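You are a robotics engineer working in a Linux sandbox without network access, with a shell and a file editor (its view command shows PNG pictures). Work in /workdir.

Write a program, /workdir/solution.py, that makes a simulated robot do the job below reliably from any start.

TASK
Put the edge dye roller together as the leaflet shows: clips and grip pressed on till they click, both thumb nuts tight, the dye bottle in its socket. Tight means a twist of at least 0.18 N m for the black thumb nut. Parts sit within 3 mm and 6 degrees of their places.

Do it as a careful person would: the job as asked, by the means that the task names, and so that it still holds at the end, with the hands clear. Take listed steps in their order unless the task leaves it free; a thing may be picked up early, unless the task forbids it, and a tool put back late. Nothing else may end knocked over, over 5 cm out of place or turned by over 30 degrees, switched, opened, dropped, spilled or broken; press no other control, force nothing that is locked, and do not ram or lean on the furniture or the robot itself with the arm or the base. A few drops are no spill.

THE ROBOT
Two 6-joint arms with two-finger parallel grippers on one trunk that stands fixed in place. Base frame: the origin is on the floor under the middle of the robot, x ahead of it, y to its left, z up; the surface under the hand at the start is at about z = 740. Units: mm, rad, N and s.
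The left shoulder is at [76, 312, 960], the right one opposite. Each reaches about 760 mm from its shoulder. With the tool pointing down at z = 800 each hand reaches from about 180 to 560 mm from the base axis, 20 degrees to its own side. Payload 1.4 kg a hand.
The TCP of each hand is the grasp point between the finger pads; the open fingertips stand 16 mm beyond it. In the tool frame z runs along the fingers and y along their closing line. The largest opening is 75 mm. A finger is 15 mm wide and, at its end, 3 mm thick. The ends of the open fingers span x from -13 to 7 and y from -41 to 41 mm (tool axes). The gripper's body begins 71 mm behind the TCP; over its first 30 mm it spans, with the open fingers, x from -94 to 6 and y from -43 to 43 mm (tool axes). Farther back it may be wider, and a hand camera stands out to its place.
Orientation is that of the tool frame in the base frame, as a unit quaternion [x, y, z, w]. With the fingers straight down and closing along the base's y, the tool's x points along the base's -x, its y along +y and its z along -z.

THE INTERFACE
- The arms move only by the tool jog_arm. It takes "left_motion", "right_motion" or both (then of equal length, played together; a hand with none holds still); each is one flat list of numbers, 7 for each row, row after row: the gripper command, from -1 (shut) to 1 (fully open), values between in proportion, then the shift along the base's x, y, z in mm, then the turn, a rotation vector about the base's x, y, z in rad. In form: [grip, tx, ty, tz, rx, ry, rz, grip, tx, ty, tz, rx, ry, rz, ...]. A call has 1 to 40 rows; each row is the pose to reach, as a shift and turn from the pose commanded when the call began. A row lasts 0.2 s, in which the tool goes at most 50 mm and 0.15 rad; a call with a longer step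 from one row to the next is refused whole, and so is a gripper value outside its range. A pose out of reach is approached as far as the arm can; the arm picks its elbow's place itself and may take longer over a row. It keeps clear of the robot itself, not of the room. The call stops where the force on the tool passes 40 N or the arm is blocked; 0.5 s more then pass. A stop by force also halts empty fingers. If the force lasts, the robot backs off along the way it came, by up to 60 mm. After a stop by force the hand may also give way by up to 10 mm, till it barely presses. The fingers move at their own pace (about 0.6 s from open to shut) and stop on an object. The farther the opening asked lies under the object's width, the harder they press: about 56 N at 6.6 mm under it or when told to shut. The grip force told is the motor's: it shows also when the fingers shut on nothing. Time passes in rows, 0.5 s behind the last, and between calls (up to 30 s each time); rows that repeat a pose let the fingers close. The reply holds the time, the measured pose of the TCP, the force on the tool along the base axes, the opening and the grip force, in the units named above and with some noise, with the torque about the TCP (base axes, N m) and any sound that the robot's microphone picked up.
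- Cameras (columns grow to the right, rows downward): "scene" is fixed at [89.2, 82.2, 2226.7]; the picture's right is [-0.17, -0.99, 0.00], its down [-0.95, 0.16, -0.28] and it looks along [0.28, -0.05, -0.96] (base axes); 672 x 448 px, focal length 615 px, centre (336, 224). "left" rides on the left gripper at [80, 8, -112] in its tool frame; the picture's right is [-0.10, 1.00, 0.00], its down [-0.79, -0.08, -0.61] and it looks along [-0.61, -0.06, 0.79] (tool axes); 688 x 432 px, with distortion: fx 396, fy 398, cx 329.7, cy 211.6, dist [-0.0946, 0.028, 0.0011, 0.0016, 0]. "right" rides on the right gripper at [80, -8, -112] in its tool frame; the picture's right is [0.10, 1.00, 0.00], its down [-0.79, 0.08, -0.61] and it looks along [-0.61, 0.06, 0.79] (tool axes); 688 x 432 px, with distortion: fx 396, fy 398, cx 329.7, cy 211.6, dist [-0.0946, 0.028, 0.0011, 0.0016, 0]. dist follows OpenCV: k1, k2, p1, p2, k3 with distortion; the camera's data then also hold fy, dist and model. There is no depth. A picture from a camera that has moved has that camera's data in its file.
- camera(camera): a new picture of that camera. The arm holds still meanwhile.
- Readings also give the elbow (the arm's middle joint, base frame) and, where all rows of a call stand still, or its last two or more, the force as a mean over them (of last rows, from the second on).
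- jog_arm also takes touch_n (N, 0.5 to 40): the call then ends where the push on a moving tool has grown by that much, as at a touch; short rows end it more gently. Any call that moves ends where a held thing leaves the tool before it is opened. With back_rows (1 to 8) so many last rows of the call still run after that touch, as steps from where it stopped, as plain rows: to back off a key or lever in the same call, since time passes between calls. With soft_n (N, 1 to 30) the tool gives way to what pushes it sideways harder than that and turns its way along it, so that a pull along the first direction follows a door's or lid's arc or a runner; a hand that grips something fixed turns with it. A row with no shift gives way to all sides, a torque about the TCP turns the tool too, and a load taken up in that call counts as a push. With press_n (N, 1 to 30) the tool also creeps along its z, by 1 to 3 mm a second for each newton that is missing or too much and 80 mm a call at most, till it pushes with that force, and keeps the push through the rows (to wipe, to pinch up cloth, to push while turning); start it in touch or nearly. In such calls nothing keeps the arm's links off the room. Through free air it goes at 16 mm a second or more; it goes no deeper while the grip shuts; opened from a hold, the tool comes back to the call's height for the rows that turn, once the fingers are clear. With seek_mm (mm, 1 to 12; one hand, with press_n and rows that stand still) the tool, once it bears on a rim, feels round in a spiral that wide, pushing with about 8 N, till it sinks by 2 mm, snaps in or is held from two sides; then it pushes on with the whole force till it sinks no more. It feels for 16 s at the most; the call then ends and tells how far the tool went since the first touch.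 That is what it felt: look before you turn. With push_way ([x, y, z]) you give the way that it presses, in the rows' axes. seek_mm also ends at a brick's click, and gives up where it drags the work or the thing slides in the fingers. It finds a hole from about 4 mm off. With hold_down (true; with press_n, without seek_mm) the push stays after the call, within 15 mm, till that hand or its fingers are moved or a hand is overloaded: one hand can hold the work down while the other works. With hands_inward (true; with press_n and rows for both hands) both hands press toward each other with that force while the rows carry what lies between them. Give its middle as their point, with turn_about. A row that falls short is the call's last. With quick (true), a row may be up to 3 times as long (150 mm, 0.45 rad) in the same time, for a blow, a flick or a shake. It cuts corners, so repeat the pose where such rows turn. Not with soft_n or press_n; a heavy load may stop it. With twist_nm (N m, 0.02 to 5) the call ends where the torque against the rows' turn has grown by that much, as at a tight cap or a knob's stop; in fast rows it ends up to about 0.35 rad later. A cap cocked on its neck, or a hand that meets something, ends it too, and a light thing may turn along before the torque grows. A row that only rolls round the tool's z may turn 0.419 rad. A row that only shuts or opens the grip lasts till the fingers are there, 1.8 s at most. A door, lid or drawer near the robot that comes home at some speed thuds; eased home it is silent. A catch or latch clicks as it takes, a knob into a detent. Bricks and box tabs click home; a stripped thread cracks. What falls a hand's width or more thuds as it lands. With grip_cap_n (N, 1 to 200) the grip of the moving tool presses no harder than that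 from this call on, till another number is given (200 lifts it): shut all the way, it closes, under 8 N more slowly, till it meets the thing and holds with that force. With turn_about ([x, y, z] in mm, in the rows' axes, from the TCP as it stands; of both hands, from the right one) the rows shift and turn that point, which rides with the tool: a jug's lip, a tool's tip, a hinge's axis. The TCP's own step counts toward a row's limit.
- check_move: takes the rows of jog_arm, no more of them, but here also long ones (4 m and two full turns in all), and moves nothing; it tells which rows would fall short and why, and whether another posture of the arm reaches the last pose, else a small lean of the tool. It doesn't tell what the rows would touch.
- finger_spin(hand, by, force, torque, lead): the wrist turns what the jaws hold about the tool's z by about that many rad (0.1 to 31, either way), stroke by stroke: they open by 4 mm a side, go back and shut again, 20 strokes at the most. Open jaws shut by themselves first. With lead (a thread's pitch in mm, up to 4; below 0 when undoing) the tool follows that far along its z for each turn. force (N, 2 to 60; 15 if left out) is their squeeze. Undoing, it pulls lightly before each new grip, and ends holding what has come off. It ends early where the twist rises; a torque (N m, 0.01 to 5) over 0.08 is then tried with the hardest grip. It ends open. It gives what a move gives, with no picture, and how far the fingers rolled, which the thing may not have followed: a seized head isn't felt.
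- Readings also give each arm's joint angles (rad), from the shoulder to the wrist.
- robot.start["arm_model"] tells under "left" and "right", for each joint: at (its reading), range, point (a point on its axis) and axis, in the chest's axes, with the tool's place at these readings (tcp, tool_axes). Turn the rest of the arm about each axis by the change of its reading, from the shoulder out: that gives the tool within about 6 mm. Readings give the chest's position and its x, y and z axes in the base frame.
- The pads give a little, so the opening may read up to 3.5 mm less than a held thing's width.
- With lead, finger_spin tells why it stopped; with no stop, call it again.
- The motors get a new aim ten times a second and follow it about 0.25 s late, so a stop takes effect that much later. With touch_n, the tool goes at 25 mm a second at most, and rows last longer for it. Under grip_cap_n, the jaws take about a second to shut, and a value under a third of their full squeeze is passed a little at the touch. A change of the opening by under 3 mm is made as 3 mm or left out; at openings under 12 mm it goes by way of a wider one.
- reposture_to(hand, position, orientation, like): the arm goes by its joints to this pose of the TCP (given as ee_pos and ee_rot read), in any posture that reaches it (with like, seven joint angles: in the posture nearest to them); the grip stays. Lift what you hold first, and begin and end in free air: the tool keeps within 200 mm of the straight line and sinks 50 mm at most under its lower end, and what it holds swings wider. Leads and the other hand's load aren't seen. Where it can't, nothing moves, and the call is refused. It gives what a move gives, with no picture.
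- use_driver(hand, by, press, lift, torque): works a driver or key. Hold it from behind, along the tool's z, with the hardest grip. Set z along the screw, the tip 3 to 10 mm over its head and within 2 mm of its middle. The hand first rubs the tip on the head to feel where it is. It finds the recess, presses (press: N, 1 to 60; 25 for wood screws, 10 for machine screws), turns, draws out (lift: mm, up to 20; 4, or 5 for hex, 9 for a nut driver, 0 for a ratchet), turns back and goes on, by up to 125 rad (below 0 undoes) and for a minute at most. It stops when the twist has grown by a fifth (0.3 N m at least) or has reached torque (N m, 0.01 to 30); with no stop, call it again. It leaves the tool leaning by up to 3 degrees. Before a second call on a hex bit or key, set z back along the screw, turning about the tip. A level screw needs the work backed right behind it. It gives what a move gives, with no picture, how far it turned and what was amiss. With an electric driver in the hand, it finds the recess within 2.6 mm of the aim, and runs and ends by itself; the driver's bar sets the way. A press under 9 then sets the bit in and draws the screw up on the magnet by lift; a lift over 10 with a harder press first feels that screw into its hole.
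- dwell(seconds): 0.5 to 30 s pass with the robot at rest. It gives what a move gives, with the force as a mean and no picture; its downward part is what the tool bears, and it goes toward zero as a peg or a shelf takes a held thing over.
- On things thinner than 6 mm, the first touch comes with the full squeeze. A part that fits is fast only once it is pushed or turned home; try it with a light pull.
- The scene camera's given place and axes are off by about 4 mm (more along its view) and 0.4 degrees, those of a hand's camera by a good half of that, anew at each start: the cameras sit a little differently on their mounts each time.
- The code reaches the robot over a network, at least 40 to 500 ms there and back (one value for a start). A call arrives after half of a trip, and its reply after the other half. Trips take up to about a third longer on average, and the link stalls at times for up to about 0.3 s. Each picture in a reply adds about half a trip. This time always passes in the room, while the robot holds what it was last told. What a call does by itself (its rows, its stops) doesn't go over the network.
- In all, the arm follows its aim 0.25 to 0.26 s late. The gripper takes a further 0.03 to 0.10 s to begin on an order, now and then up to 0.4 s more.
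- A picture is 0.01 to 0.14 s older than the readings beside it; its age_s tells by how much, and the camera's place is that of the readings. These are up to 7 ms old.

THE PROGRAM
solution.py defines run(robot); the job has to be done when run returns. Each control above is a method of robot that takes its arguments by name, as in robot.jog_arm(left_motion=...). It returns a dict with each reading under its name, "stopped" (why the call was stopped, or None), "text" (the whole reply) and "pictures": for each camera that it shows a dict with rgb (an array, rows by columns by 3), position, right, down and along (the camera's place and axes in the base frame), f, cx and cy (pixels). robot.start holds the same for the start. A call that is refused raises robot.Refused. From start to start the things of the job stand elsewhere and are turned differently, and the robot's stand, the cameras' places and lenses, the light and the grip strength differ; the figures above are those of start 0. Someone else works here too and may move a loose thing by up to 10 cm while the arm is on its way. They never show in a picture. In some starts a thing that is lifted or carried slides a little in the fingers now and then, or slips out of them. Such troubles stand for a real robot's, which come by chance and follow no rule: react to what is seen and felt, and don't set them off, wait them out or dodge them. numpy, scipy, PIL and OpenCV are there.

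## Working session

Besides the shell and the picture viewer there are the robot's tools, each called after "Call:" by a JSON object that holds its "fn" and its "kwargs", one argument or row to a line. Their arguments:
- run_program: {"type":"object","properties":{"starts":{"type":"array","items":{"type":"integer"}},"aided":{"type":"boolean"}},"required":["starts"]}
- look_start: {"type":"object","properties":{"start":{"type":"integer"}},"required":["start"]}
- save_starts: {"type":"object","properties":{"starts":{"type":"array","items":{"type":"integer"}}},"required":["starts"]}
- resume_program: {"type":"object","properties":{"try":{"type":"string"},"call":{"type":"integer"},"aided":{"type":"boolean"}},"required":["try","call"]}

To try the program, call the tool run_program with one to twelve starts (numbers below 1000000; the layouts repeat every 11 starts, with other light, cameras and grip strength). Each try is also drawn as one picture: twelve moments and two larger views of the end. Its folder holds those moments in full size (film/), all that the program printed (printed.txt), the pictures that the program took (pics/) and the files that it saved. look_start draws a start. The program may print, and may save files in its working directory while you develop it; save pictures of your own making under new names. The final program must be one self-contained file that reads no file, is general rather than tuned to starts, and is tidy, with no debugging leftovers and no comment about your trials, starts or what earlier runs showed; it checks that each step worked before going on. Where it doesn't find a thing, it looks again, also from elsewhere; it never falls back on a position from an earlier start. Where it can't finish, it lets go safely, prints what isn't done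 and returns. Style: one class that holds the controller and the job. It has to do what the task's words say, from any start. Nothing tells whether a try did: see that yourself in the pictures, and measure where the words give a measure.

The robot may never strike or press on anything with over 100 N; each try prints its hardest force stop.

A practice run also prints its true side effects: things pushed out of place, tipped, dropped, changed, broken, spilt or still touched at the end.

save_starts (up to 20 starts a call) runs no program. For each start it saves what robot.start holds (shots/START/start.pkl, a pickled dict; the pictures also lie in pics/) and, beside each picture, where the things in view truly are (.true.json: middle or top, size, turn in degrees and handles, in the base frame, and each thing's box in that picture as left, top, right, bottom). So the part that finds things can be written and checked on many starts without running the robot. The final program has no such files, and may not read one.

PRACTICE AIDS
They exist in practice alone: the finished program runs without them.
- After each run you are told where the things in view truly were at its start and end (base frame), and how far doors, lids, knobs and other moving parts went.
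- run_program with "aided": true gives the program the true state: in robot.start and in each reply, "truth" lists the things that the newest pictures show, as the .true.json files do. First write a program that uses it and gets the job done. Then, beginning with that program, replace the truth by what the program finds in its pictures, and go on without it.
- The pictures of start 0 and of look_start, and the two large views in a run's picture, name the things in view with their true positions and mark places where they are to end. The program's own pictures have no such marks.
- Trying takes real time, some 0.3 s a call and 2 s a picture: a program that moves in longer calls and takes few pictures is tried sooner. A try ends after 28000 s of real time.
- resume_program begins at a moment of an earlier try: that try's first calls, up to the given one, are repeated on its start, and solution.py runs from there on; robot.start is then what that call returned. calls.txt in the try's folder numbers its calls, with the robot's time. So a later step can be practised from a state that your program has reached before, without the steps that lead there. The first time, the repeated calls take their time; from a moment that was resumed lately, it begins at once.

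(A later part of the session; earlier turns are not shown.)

```bash
cd /workdir; wc -l src/*.py dev/*.py; cat src/a_geom.py; cat src/b_parts.py
```

```text
   340 src/a_geom.py
   161 src/b_parts.py
   229 src/c_arm.py
   190 src/d_see.py
   825 src/e_job.py
    67 dev/ba.py
     8 dev/ed.py
    17 dev/env.py
    61 dev/fing.py
    86 dev/lib.py
    26 dev/mock.py
    10 dev/mv.py
    14 dev/ov.py
    17 dev/probe_body.py
    54 dev/shapes0.py
     9 dev/sheet.py
    84 dev/sim.py
    44 dev/vis.py
    79 dev/wrap.py
  2321 total
from functools import cache
from itertools import product
from types import SimpleNamespace as Record

import cv2
import numpy as np
from scipy.ndimage import gaussian_filter1d
from scipy.spatial import ConvexHull
from scipy.spatial.transform import Rotation

X, Y, Z = np.eye(3)
inv = np.linalg.inv
norm = np.linalg.norm
rad = np.radians


# ---------------------------------------------------------------- geometry

def unit(v):
    return np.asarray(v, float) / (norm(v, axis=-1, keepdims=True) + 1e-12)


def rot(vector):
    return cv2.Rodrigues(np.array(vector, float))[0]


def turn(axis, degrees):
    return rot(np.asarray(axis) * rad(degrees))


def rotvec(R):
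    return Rotation.from_matrix(R[:3, :3]).as_rotvec()


def frame(p=(0, 0, 0), R=None):
    M = np.eye(4)
    M[:3, 3] = p
    if R is not None:
        M[:3, :3] = R
    return M


def carry(M, points):
    return np.asarray(points, float) @ M[:3, :3].T + M[:3, 3]


def shifted(M, by):
    return frame(M[:3, 3] + by, M[:3, :3])


def nudged(M, twist):
    """M turned about its own origin by twist[3:] and shifted by twist[:3] (outer axes)."""
    return frame(M[:3, 3] + twist[:3], rot(twist[3:]) @ M[:3, :3])


def gap(A, B):
    """The twist that takes pose B to pose A."""
    return np.r_[A[:3, 3] - B[:3, 3], rotvec(A[:3, :3] @ B[:3, :3].T)]


def lever(offset):
    """Carries a twist over to a point that lies offset from its own."""
    A = np.eye(6)
    A[:3, 3:] = np.cross(np.eye(3), offset).T
    return A


def in_axes(R):
    return np.kron(np.eye(2), R[:3, :3])


def doubt(shift, lift, tilt, yaw):
    """A covariance of a pose, from mm sideways and upward and degrees of tilt and yaw."""
    return np.diag(np.square([shift, shift, lift, rad(tilt), rad(tilt), rad(yaw)]))


def distance(A, B):
    """How far apart two poses are, a radian counting as 300 mm."""
    twist = gap(A, B)
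    return max(norm(twist[:3]), 300 * norm(twist[3:]))


def heading(v):
    return np.degrees(np.arctan2(v[1], v[0]))


def angle(a, b):
    return np.degrees(np.arccos(np.clip(unit(a) @ unit(b), -1, 1)))


def swing(a, b):
    """The shortest turn that takes direction a to direction b."""
    return turn(unit(np.cross(a, b)), angle(a, b))


# ---------------------------------------------------------------- shapes
# A shape is a union of convex solids, with points sampled along its edges.

TONES = dict(table=(200, 200, 190), green=(52, 95, 70), wood=(170, 120, 66), red=(175, 48, 43),
             black=(45, 45, 47), blue=(40, 78, 155), brass=(175, 130, 25), cream=(200, 197, 182),
             brown=(52, 32, 28), white=(200, 200, 205), steel=(np.nan,) * 3)


def hull(corners, tone, step=3.0, edges=True):
    corners = np.array(corners, float)
    planes = np.unique(ConvexHull(corners).equations.round(4) + 0.0, axis=0)
    on = np.abs(corners @ planes[:, :3].T + planes[:, 3]) < 0.03
    rows = []
    for i in range(len(planes) if edges else 0):
        for j in range(i):
            both = corners[on[:, i] & on[:, j]]
            if len(both) == 2:
                n = max(1, round(norm(both[1] - both[0]) / step))
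                for s in (np.arange(n) + 0.5) / n:
                    rows.append([both[0] + s * (both[1] - both[0]), unit(both[1] - both[0]),
                                 planes[i, :3], planes[j, :3]])
    middle = corners.mean(axis=0)
    return Record(planes=planes, corners=corners, tone=tone, rows=np.reshape(rows, (-1, 4, 3)), hole=False,
                  middle=middle, radius=norm(corners - middle, axis=1).max())


def box(xs, ys, zs, tone, step=3.0, edges=True):
    return hull([(x, y, z) for x in xs for y in ys for z in zs], tone, step, edges)


def rod(centre, axis, span, radius, tone, step=3.0, hole=False):
    """A cylinder, or a cone where two radii are given; a hole shows its rims and hides nothing."""
    u = unit(np.cross(axis, Y if abs(axis[2]) > 0.9 else Z))
    v = np.cross(axis, u)
    radii = np.broadcast_to(radius, 2)
    ends = [np.array(centre, float) + s * axis for s in span]

    def spoke(a):
        return np.cos(a) * u + np.sin(a) * v

    def side(a):
        return unit(spoke(a) + axis * (radii[0] - radii[1]) / (span[1] - span[0]))

    rows = []
    for end, r, sign in zip(ends, radii, (-1, 1)):
        for a in np.linspace(0, 2 * np.pi, max(12, round(2 * np.pi * r / step)), endpoint=False):
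            rows.append([end + r * spoke(a), spoke(a + np.pi / 2), sign * axis, -side(a) if hole else side(a)])
    n = max(2, round((span[1] - span[0]) / step))
    for a in np.arange(0 if hole else 30) * np.pi / 15:
        p, q = (end + r * spoke(a) for end, r in zip(ends, radii))
        for s in (np.arange(n) + 0.5) / n:
            rows.append([p + s * (q - p), unit(q - p), side(a - np.pi / 30), side(a + np.pi / 30)])
    corners = [end + r * spoke(a) for end, r in zip(ends, radii) for a in np.arange(12) * np.pi / 6]
    solid = hull(corners, tone, edges=False)
    solid.rows, solid.hole = np.array(rows), hole
    return solid


def set_off(solid, by):
    planes = np.c_[solid.planes[:, :3], solid.planes[:, 3] - solid.planes[:, :3] @ by]
    return Record(planes=planes, corners=solid.corners + by, tone=solid.tone, middle=solid.middle + by,
                  radius=solid.radius)


def depth_in(solid, points):
    return -(points @ solid.planes[:, :3].T + solid.planes[:, 3]).max(axis=-1)


def shape(*parts):
    """Joins solids and drops the edges that the union hides or smooths over."""
    solids = [s for s in parts if not s.hole]
    rows, tones = [], []
    for part in parts:
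        p, _, n1, n2 = part.rows.transpose(1, 0, 2)
        keep = np.ones(len(p), bool)
        if not part.hole:
            others = [s for s in solids if s is not part]
            alike = [s for s in others if s.tone == part.tone]

            def inside(a, b, among):
                return sum((depth_in(s, p + 0.2 * (a * n1 + b * n2)) > 0 for s in among), np.zeros(len(p))) > 0

            keep = ~inside(1, 1, others) | (inside(1, -1, others) != inside(-1, 1, others))
            keep &= inside(1, 1, others) | ~(inside(1, -1, alike) | inside(-1, 1, alike))
        rows.append(part.rows[keep])
        tones += [TONES[part.tone]] * keep.sum()
    corners = np.concatenate([s.corners for s in solids])
    middle = (corners.min(axis=0) + corners.max(axis=0)) / 2
    return Record(solids=solids, rows=np.concatenate(rows), tones=np.reshape(tones, (-1, 3)), corners=corners,
                  middle=middle, radius=norm(corners - middle, axis=1).max())


def first_hits(items, eye, points):
    """Where the rays from eye through points first meet the placed shapes: fraction of the way, and tone."""
    rays = points - eye
    reach = np.full(len(points), np.inf)
    tones = np.tile(np.array(TONES['table'], float), (len(points), 1))
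    for form, pose in items:
        start, local = (eye - pose[:3, 3]) @ pose[:3, :3], rays @ pose[:3, :3]
        ways = unit(local)

        def passing(ball):
            to = ball.middle - start
            return np.flatnonzero(to @ to - (ways @ to) ** 2 < ball.radius ** 2)

        for solid in form.solids if len(passing(form)) else ():
            near = passing(solid)
            if not len(near):
                continue
            slope = local[near] @ solid.planes[:, :3].T + 1e-12
            t = -(solid.planes[:, :3] @ start + solid.planes[:, 3]) / slope
            enter = np.where(slope < 0, t, 0).max(axis=1)
            hit = (enter < np.where(slope > 0, t, np.inf).min(axis=1)) & (enter < reach[near])
            reach[near[hit]] = enter[hit]
            tones[near[hit]] = TONES[solid.tone]
    return reach, tones


# ---------------------------------------------------------------- pictures

def project(picture, camera, points):
    """Pixels and depths of points, seen from the camera pose."""
    c = carry(inv(camera), points)
    depth = np.maximum(c[..., 2], 1.0)
    x, y = np.clip(c[..., 0] / depth, -1.5, 1.5), np.clip(c[..., 1] / depth, -1.5, 1.5)
    k1, k2, p1, p2, k3 = picture.get('dist', np.zeros(5))
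    r2 = x * x + y * y
    gain = 1 + r2 * (k1 + r2 * (k2 + r2 * k3))
    u = x * gain + 2 * p1 * x * y + p2 * (r2 + 2 * x * x)
    v = y * gain + p1 * (r2 + 2 * y * y) + 2 * p2 * x * y
    pixels = np.stack([u * picture['f'] + picture['cx'], v * picture.get('fy', picture['f']) + picture['cy']], -1)
    return pixels, c[..., 2]


def sight(picture, camera, pixels):
    """Unit rays through pixels."""
    K = np.array([[picture['f'], 0, picture['cx']], [0, picture.get('fy', picture['f']), picture['cy']], [0, 0, 1]])
    flat = cv2.undistortPoints(np.reshape(pixels, (-1, 1, 2)).astype(float), K,
                               np.array(picture.get('dist', np.zeros(5)), float))[:, 0]
    return unit(np.c_[flat, np.ones(len(flat))] @ camera[:3, :3].T)


def given_camera(picture):
    axes = np.array([picture['right'], picture['down'], picture['along']]).T
    return frame(picture['position'], Rotation.from_matrix(axes).as_matrix())


def in_frame(picture, pixels, depth, border=3):
    height, width = picture['rgb'].shape[:2]
    return (depth > 30) & (pixels > border).all(-1) & (pixels < (width - border, height - border)).all(-1)


def outline(picture, camera, form, pose, scene, border=3):
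    """The edge points of a placed shape that the camera should see, and the colour step due at each."""
    eye = camera[:3, 3]
    p = carry(pose, form.rows[:, 0])
    along, n1, n2 = (form.rows[:, k] @ pose[:3, :3].T for k in (1, 2, 3))
    way = unit(eye - p)
    f1, f2 = (n1 * way).sum(1), (n2 * way).sum(1)
    rim = f1 * f2 < 0
    pixels, depth = project(picture, camera, p)
    crease = (f1 > 0.06) & (f2 > 0.06) & ((n1 * n2).sum(1) < 0.9)
    end_on = np.abs((along * way).sum(1)) > 0.97
    k = np.flatnonzero((rim | crease) & in_frame(picture, pixels, depth, border) & ~end_on)
    across = unit(np.cross(along[k], way[k]))
    across *= np.sign((across * (n1 + n2)[k]).sum(1, keepdims=True) + 1e-9)
    beside = np.where(rim[k], depth[k] * 1.2 / picture['f'], 0)
    reach, tones = first_hits(scene, eye, p[k] + across * beside[:, None])
    clear = (1 - reach) * depth[k] < np.where(rim[k], 2.2, 0.7)
    due = np.where(rim[k, None], tones - form.tones[k], np.nan)
    k, across, due = k[clear], across[clear], due[clear]
    run = unit(project(picture, camera, p[k] + 0.5 * along[k])[0] - pixels[k])
    normal = run[:, ::-1] * (1, -1)
    step = ((project(picture, camera, p[k] + 0.1 * across)[0] - pixels[k]) * normal).sum(1, keepdims=True) * 10
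    return Record(points=p[k], pixels=pixels[k], normal=normal * np.sign(step), due=due, rim=rim[k],
                  tones=form.tones[k], gain=across * np.abs(step))


def edge_marks(picture, line, span, count=5):
    """For each outline point the likeliest edges within span pixels across it: offsets and strengths."""
    offsets = np.arange(-span - 3, span + 3.01, 0.5)
    grid = line.pixels[:, None] + offsets[None, :, None] * line.normal[:, None]
    run = (line.normal[:, ::-1] * (1, -1))[:, None]
    strips = [cv2.remap(picture['levels'], (grid + s * run).astype(np.float32), None, cv2.INTER_LINEAR,
                        borderMode=cv2.BORDER_REPLICATE) for s in (-1.3, 0, 1.3)]
    colours = sum(strips) / 3
    slope = gaussian_filter1d(colours, 1.3, axis=1, order=1) * 2
    askew = norm(gaussian_filter1d(strips[2] - strips[0], 1.3, axis=1), axis=2) / 2.6
    contrast = np.nan_to_num(norm(line.due, axis=1))[:, None]
    known = contrast > 45
    size = norm(slope, axis=2)
    alike = (slope * unit(np.nan_to_num(line.due))[:, None]).sum(2) / (size + 1e-6)
    fits = np.where(known, np.clip(0.25 + 1.5 * alike, 0.03, 1), 1)
    floor = 1.5 + 0.025 * colours.mean(axis=2) + 0.025 * contrast * known
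    a, b, c = size[:, :-2], size[:, 1:-1], size[:, 2:]
    strength = np.where((b > a) & (b >= c) & (np.abs(offsets[1:-1]) <= span),
                        (fits * size ** 2 / (size ** 2 + floor ** 2 + 5 * askew ** 2))[:, 1:-1], 0)
    where = offsets[1:-1] + 0.25 * np.clip((a - c) / np.minimum(a - 2 * b + c, -1e-6), -1, 1)
    best = np.argsort(-strength, axis=1)[:, :count]
    return np.take_along_axis(where, best, 1), np.take_along_axis(strength, best, 1)


def support(where, strength, moved, blur):
    """How well marks lie on an outline that was moved across itself, and each mark's share in that."""
    near = strength * np.exp(-0.5 * ((where - moved[:, None]) / blur) ** 2)
    total = near.sum(1) + 0.12
    return near.max(1), near / total[:, None]


def best_shift(J, where, strength, root, mean, span, rng):
    """The parameter change (prior: mean, and root of the covariance) that lays an outline on marks within span.

    Returns the change and the information that the picture gives about it."""
    A = J @ root
    rest = J @ mean
    worth = min(1.0, 6.0 / np.sqrt(len(J)))

    def settle(e):
        for blur in (1.8, 1.4, 1.1, 0.9, 0.8, 0.7):
            share = support(where, strength, A @ e + rest, blur)[1]
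            w = share.sum(1) * worth / blur ** 2
            aim = (share * where).sum(1) / (share.sum(1) + 1e-9) - rest
            e = np.linalg.solve((A.T * w) @ A + np.eye(6), A.T @ (w * aim))
        fit = support(where, strength, A @ e + rest, 1.0)[0]
        return worth * np.log(fit + 0.2).sum() - 0.5 * e @ e, e, w

    def scattered(seeds, count, pixels):
        scatter = np.linalg.cholesky(inv(A.T @ A / len(A) * 6 / pixels ** 2 + np.eye(6)))
        steps = rng.normal(size=(count * len(seeds), 6)) * rng.uniform(0.4, 1.3, (count * len(seeds), 1))
        return np.r_[seeds, np.repeat(seeds, count, axis=0) + steps @ scatter.T]

    kept = here = np.linalg.solve(root, -mean)[None]
    if span > 5:
        bins = np.arange(-span - 6, span + 6, 0.5)
        few = rng.permutation(len(J))[:240]
        for count, pixels, blur, keep in ((1800, span * 0.7, max(1.8, span / 6), 40),
                                          (30, span * 0.3, max(1.5, span / 9), 20), (30, span * 0.15, 1.2, 4)):
            tries = scattered(kept, count, pixels)
            table = np.log(0.2 + (strength[few, :, None] * np.exp(
                -0.5 * ((where[few, :, None] - bins) / blur) ** 2)).max(1))
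            at = np.clip((tries @ A[few].T + rest[few] - bins[0]) * 2 + 0.5, 0, len(bins) - 1).astype(int)
            score = table[np.arange(len(few)), at].mean(1) * len(J) * worth - 0.5 * (tries ** 2).sum(1)
            kept = tries[np.argsort(-score)[:keep]]
        kept = np.r_[here, kept]
    _, e, w = max(map(settle, kept), key=lambda r: r[0])
    return root @ e + mean, (J.T * w) @ J

# ---------------------------------------------------------------- the kit
# Each part is described as it sits in the finished roller, in the base's axes.

TABLE = 740.0
ORIGIN = np.zeros(3)
SIDES = (-1, 1)
LEVEL = np.eye(3)


def pinch(point, axis, width, face, cost=0.0):
    """Two opposite faces for the pads: where to aim, the closing line, and the faces' extent (low, high)."""
    return Record(point=np.array(point, float), axis=axis, width=width, face=np.array(face, float), cost=cost)


def kind(name, parts, seats=(), pinches=(), rests=(LEVEL,), falls=(), fold=1, axis=Z, weight=0.0, entry=0.0, way=-Z,
         host=None, wobble=ORIGIN):
    """rests: ways to set it down; falls: other ways it may lie; fold: order of its symmetry about axis;
    entry: its travel along way from the first touch to its seat."""
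    form = shape(*parts)
    return Record(name=name, form=form, seats=[frame(p) for p in seats], pinches=pinches, rests=rests, falls=falls,
                  axis=axis, round=fold > 2,
                  spins=np.array([frame(R=turn(axis, 360 * k / fold)) for k in range(fold)]), weight=weight,
                  entry=entry, way=way, host=host,
                  play=doubt(0.6, 0.25, 0.4, 0.5) + np.diag(np.r_[ORIGIN, rad(wobble) ** 2]), middle=form.middle, radius=form.radius, riders=(), laden=form, grasps=None)


def base_solids():
    solids = [box((-79.6, 79.6), (-99.8, 99.8), (0, 11.3), 'green', 4),
              rod((30.2, 78.2, 0), Z, (11.3, 27.6), 20.4, 'green'),
              rod((30.2, 78.2, 0), Z, (11.3, 27.6), 16.5, 'green', hole=True)]
    for s in SIDES:
        y, wall = 36.5 * s, (11.3, 25.3)
        solids += [box((62.7 * s, 77.7 * s), (-13.6, 39.7), (11.3, 67.4), 'green'),
                   rod((70 * s, 28, 0), Z, (67.4, 87.1), 2.6, 'steel', 2),
                   box((49.2 * s, 52.9 * s), (-19.7, 19.7), (11.3, 16.8), 'green'),
                   box((-12, 12), (99.8 * s, 122.2 * s), (0, 2.9), 'steel')]
        for t in SIDES:
            solids += [box((-49.7, 49.7), (y + 5.5 * t, y + 9.4 * t), wall, 'green'),
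                       box((45.7 * t, 49.7 * t), (y - 5.5, y + 5.5), wall, 'green')]
    return solids


BASE = kind('base', base_solids())
PARTS_BOARD = kind('parts board', [
    box((-85, 85), (-145, 145), (0, 8.3), 'wood', 5),
    *[box((-65, 5), (y + 5.5 * s, y + 11.3 * s), (8.3, 20), 'wood', 5) for y in (25, -35) for s in SIDES],
    *[box((60 + 3 * s, 60 + 9 * s), (y - 4, y + 4), (8.3, 19), 'wood', 5) for y in (15, -45) for s in SIDES],
    *[box((x, x + 10), (-120, -100), (8.3, 17), 'wood', 5) for x in (-70, -50, 0, 20)]])
ROLLER_REST = kind('roller rest', [
    box((-90, 90), (-150, 150), (0, 8.3), 'wood', 5),
    *[box((40.4 * s, 50 * s), (-145, -20.4), (8.3, 20.2), 'wood', 5) for s in SIDES],
    *[box((-50 + 5 * s, -50 + 18 * s), (y - 4, y + 4), (8.3, 44), 'wood', 5) for y in (55, 135) for s in SIDES],
    *[box((40 + 13 * s, 40 + 17 * s), (117, 146), (8.3, 14), 'wood', 5) for s in SIDES]])
TROUGH = kind('trough', [
    box((-46, 46), (-24, 24), (0, 2), 'cream'),
    *[box((-47.8, 47.8), (24 * s, 25.8 * s), (0, 27.6), 'cream') for s in SIDES],
    *[box((46 * s, 47.8 * s), (-24, 24), (0, 27.6), 'cream') for s in SIDES]],
    seats=[(0, 0, 12)], fold=2, weight=0.4, entry=14,
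    pinches=[pinch((0, 0, 23), Y, 52, ((-48, 0, 0), (48, 0, 28))),
             *[pinch((47 * s, 0, 21), X, 2, ((47 * s, -24, 2), (47 * s, 24, 28)), 3) for s in SIDES],
             pinch((0, 25, 21), Y, 2, ((-46, 25, 2), (46, 25, 28)), 3)])
CHEEK = kind('cheek', [
    box(xs, (-5, 5), (0, top), 'steel', 2) for xs, top in
    (((-45, -12.9), 46), ((-12.9, -3.3), 32), ((-3.3, 22.7), 46), ((22.7, 29), 30), ((29, 45), 46))],
    seats=[(0, -36.5, 12), (0, 36.5, 12)], weight=1.1, entry=14, wobble=2 * X,
    pinches=[pinch((4, 0, 39), Y, 10, ((-3, 0, 0), (22, 0, 46)))])
ROLLER = kind('roller', [
    rod(ORIGIN, Y, (-9.8, 9.8), 27.9, 'brass'), rod(ORIGIN, Y, (-63.4, 46.2), 4, 'steel', 2),
    *[rod((0, 28 * s, 0), Y, (-2.3, 2.3), 6.4, 'steel', 2) for s in SIDES]],
    seats=[(-8, 0, 48)], fold=24, axis=Y, weight=4.0, entry=16.5, host='cheek',
    pinches=[pinch((0, 0, 16), Y, 20, ((-14, 0, 5), (14, 0, 26)))])
WIPER = kind('wiper', [box((-2.5, 2.5), (-46, 46), (0, 15), 'black', 2),
                       box((-2.5, 2.5), (-13.5, 13.5), (15, 24), 'black', 2)],
             seats=[(25.9, 0, 42)], fold=2, weight=0.1, entry=16, host='cheek', wobble=2 * Y,
             pinches=[pinch((0, 0, 19), X, 5, ((0, -13, 0), (0, 13, 24))),
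                      pinch((0, 0, 20), Y, 27, ((-2.5, 0, 15), (2.5, 0, 24)), 0.5)])
CLIP = kind('clip', [box((-13.8, 13.8), (-6.8, 6.8), (6, 14), 'red', 1.5),
                     box((-3.7, 3.7), (-3.9, 3.9), (0, 6), 'red', 1.5)],
            seats=[(-8, -36.5, 52), (-8, 36.5, 52)], fold=2, weight=0.05, entry=6, host='cheek', wobble=np.array([2, 1, 2]),
            rests=(LEVEL, turn(X, 180), turn(X, 90)), falls=(turn(Y, 90), turn(Y, 28)),
            pinches=[pinch((0, 0, 10), Y, 14, ((-14, 0, 6), (14, 0, 14))),
                     pinch((0, 0, 10), X, 28, ((0, -7, 6), (0, 7, 14)), 0.3)])
GRIP = kind('grip', [rod(ORIGIN, Y, (-9.8, 9.8), 16, 'black', 2),
                     rod(ORIGIN, Y, (-4, 9.8), 4.2, 'black', 1.5, hole=True)],
            seats=[(-8, -60, 48)], fold=24, axis=Y, weight=0.2, entry=14, way=Y, host='roller',
            rests=(LEVEL, turn(X, 90), turn(X, -90)),
            pinches=[pinch(ORIGIN, X, 32, ((0, -10, -2), (0, 10, 2)))])
PLATE = kind('plate', [
    *[box(xs, ys, (0, 4.8), 'steel') for xs, ys in (((-80, 80), (-29, -23.6)), ((-80, 80), (1.5, 29)),
                                                    ((-80, -31.4), (-23.6, 1.5)), ((15, 80), (-23.6, 1.5)))],
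    *[rod((70 * s, 17, 0), Z, (0, 4.8), 3.8, 'steel', 1.5, hole=True) for s in SIDES]],
    seats=[(0, 11, 68)], weight=3.0, entry=19.5, pinches=[pinch((0, 0, 2.5), Y, 58, ((-80, 0, 0), (80, 0, 5)))])
FENCE = kind('fence', [
    box((-80, 80), (-13.5, 13.5), (0, 3.8), 'blue'), box((-35.6, 35.6), (-13.5, -8.6), (3.8, 20), 'blue'),
    *[rod((70 * s, 1.5, 0), Z, (0, 3.8), 3.8, 'blue', 1.5, hole=True) for s in SIDES]],
    seats=[(0, 26.5, 73)], weight=0.4, entry=14.5, pinches=[pinch((0, -11, 13), Y, 5, ((-35, -11, 4), (35, -11, 20)))])
NUT = kind('nut', [rod(ORIGIN, Z, (12.6, 24.6), 13.7, 'black', 2), rod(ORIGIN, Z, (0, 12.6), 9.15, 'steel', 2),
                   rod(ORIGIN, Z, (0, 24.6), 3.1, 'black', 1.5, hole=True)],
           seats=[(-70, 28, 77), (70, 28, 77)], fold=24, weight=0.3, entry=10.5,
           rests=(LEVEL, turn(X, 180), turn(X, 90)), falls=(turn(X, 70),),
           pinches=[pinch((0, 0, 19), Y, 27, ((-3, 0, 12.6), (3, 0, 25)))])
BOTTLE = kind('bottle', [
    rod(ORIGIN, Z, span, radius, tone) for span, radius, tone in
    (((0, 19.8), 16, 'brown'), ((19.8, 54.5), 16, 'white'), ((54.5, 59), 16, 'brown'), ((59, 69.2), (16, 8.8), 'brown'),
     ((69.2, 80.6), 8.8, 'white'), ((80.6, 97), (4.1, 1.8), 'white'))],
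    seats=[(30.2, 78.2, 12)], fold=24, weight=0.6, entry=15.6, rests=(LEVEL, turn(X, 90)),
    pinches=[pinch((0, 0, z), Y, 32, ((-2, 0, 2), (2, 0, 59))) for z in (50, 36)])

STEPS = (TROUGH, CHEEK, ROLLER, WIPER, CLIP, GRIP, PLATE, FENCE, NUT, BOTTLE)
FIXTURES = (BASE, PARTS_BOARD, ROLLER_REST)
LOOSE = (BOTTLE, TROUGH, NUT, CLIP)


def stow(board, *riders):
    """Tells which parts lie ready on a board, and where."""
    forms = [(board.form, ORIGIN)] + [(sort.form, np.array(place, float)) for sort, place in riders]
    board.riders = riders
    board.laden = Record(solids=[set_off(solid, place) for form, place in forms for solid in form.solids],
                         rows=np.concatenate([form.rows + np.outer((1, 0, 0, 0), place) for form, place in forms]),
                         tones=np.concatenate([form.tones for form, _ in forms]),
                         middle=board.middle, radius=board.radius)


stow(PARTS_BOARD, (CHEEK, (-30, 25, 9)), (CHEEK, (-30, -35, 9)), (WIPER, (60, -15, 9)))
stow(ROLLER_REST, (ROLLER, (-50, 95, 41)), (GRIP, (40, 131, 25)), (PLATE, (0, -51, 21)), (FENCE, (0, -125, 21)))


def lowest(form, pose):
    return carry(pose, form.corners)[:, 2].min()


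def resting(sort, R, place):
    """The pose of a part turned by R, with its middle over place and its lowest point at place's height."""
    pose = frame(place - R @ sort.middle, R)
    return shifted(pose, Z * (place[2] - lowest(sort.form, pose)))


def nearest_spin(sort, pose, other):
    """Of the poses that look the same as this one, the one that is turned most like the other."""
    same = pose @ sort.spins
    return same[np.argmax((same[:, :3, :3] * other[:3, :3]).sum(axis=(1, 2)))]


def misplacement(sort, pose, due):
    """The twist from where a part should be to where it is, leaving out turns that don't show."""
    if sort.round:
        pose = frame(pose[:3, 3], swing(due[:3, :3] @ sort.axis, pose[:3, :3] @ sort.axis) @ due[:3, :3])
    return gap(nearest_spin(sort, pose, due), due)


def stances(sort, step, fallen=True):
    """The distinct orientations in which a part can lie on a level surface, step degrees apart."""
    if not sort.seats:
        return [turn(Z, yaw) for yaw in np.arange(-48, 49, step)]
    found = []
    for R in sort.rests + sort.falls * fallen:
        period = 360 / len(sort.spins) if abs((R @ sort.axis)[2]) > 0.99 else 360
        found += [turn(Z, yaw) @ R for yaw in np.arange(0, period - 1e-6, step)]
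    return found
```

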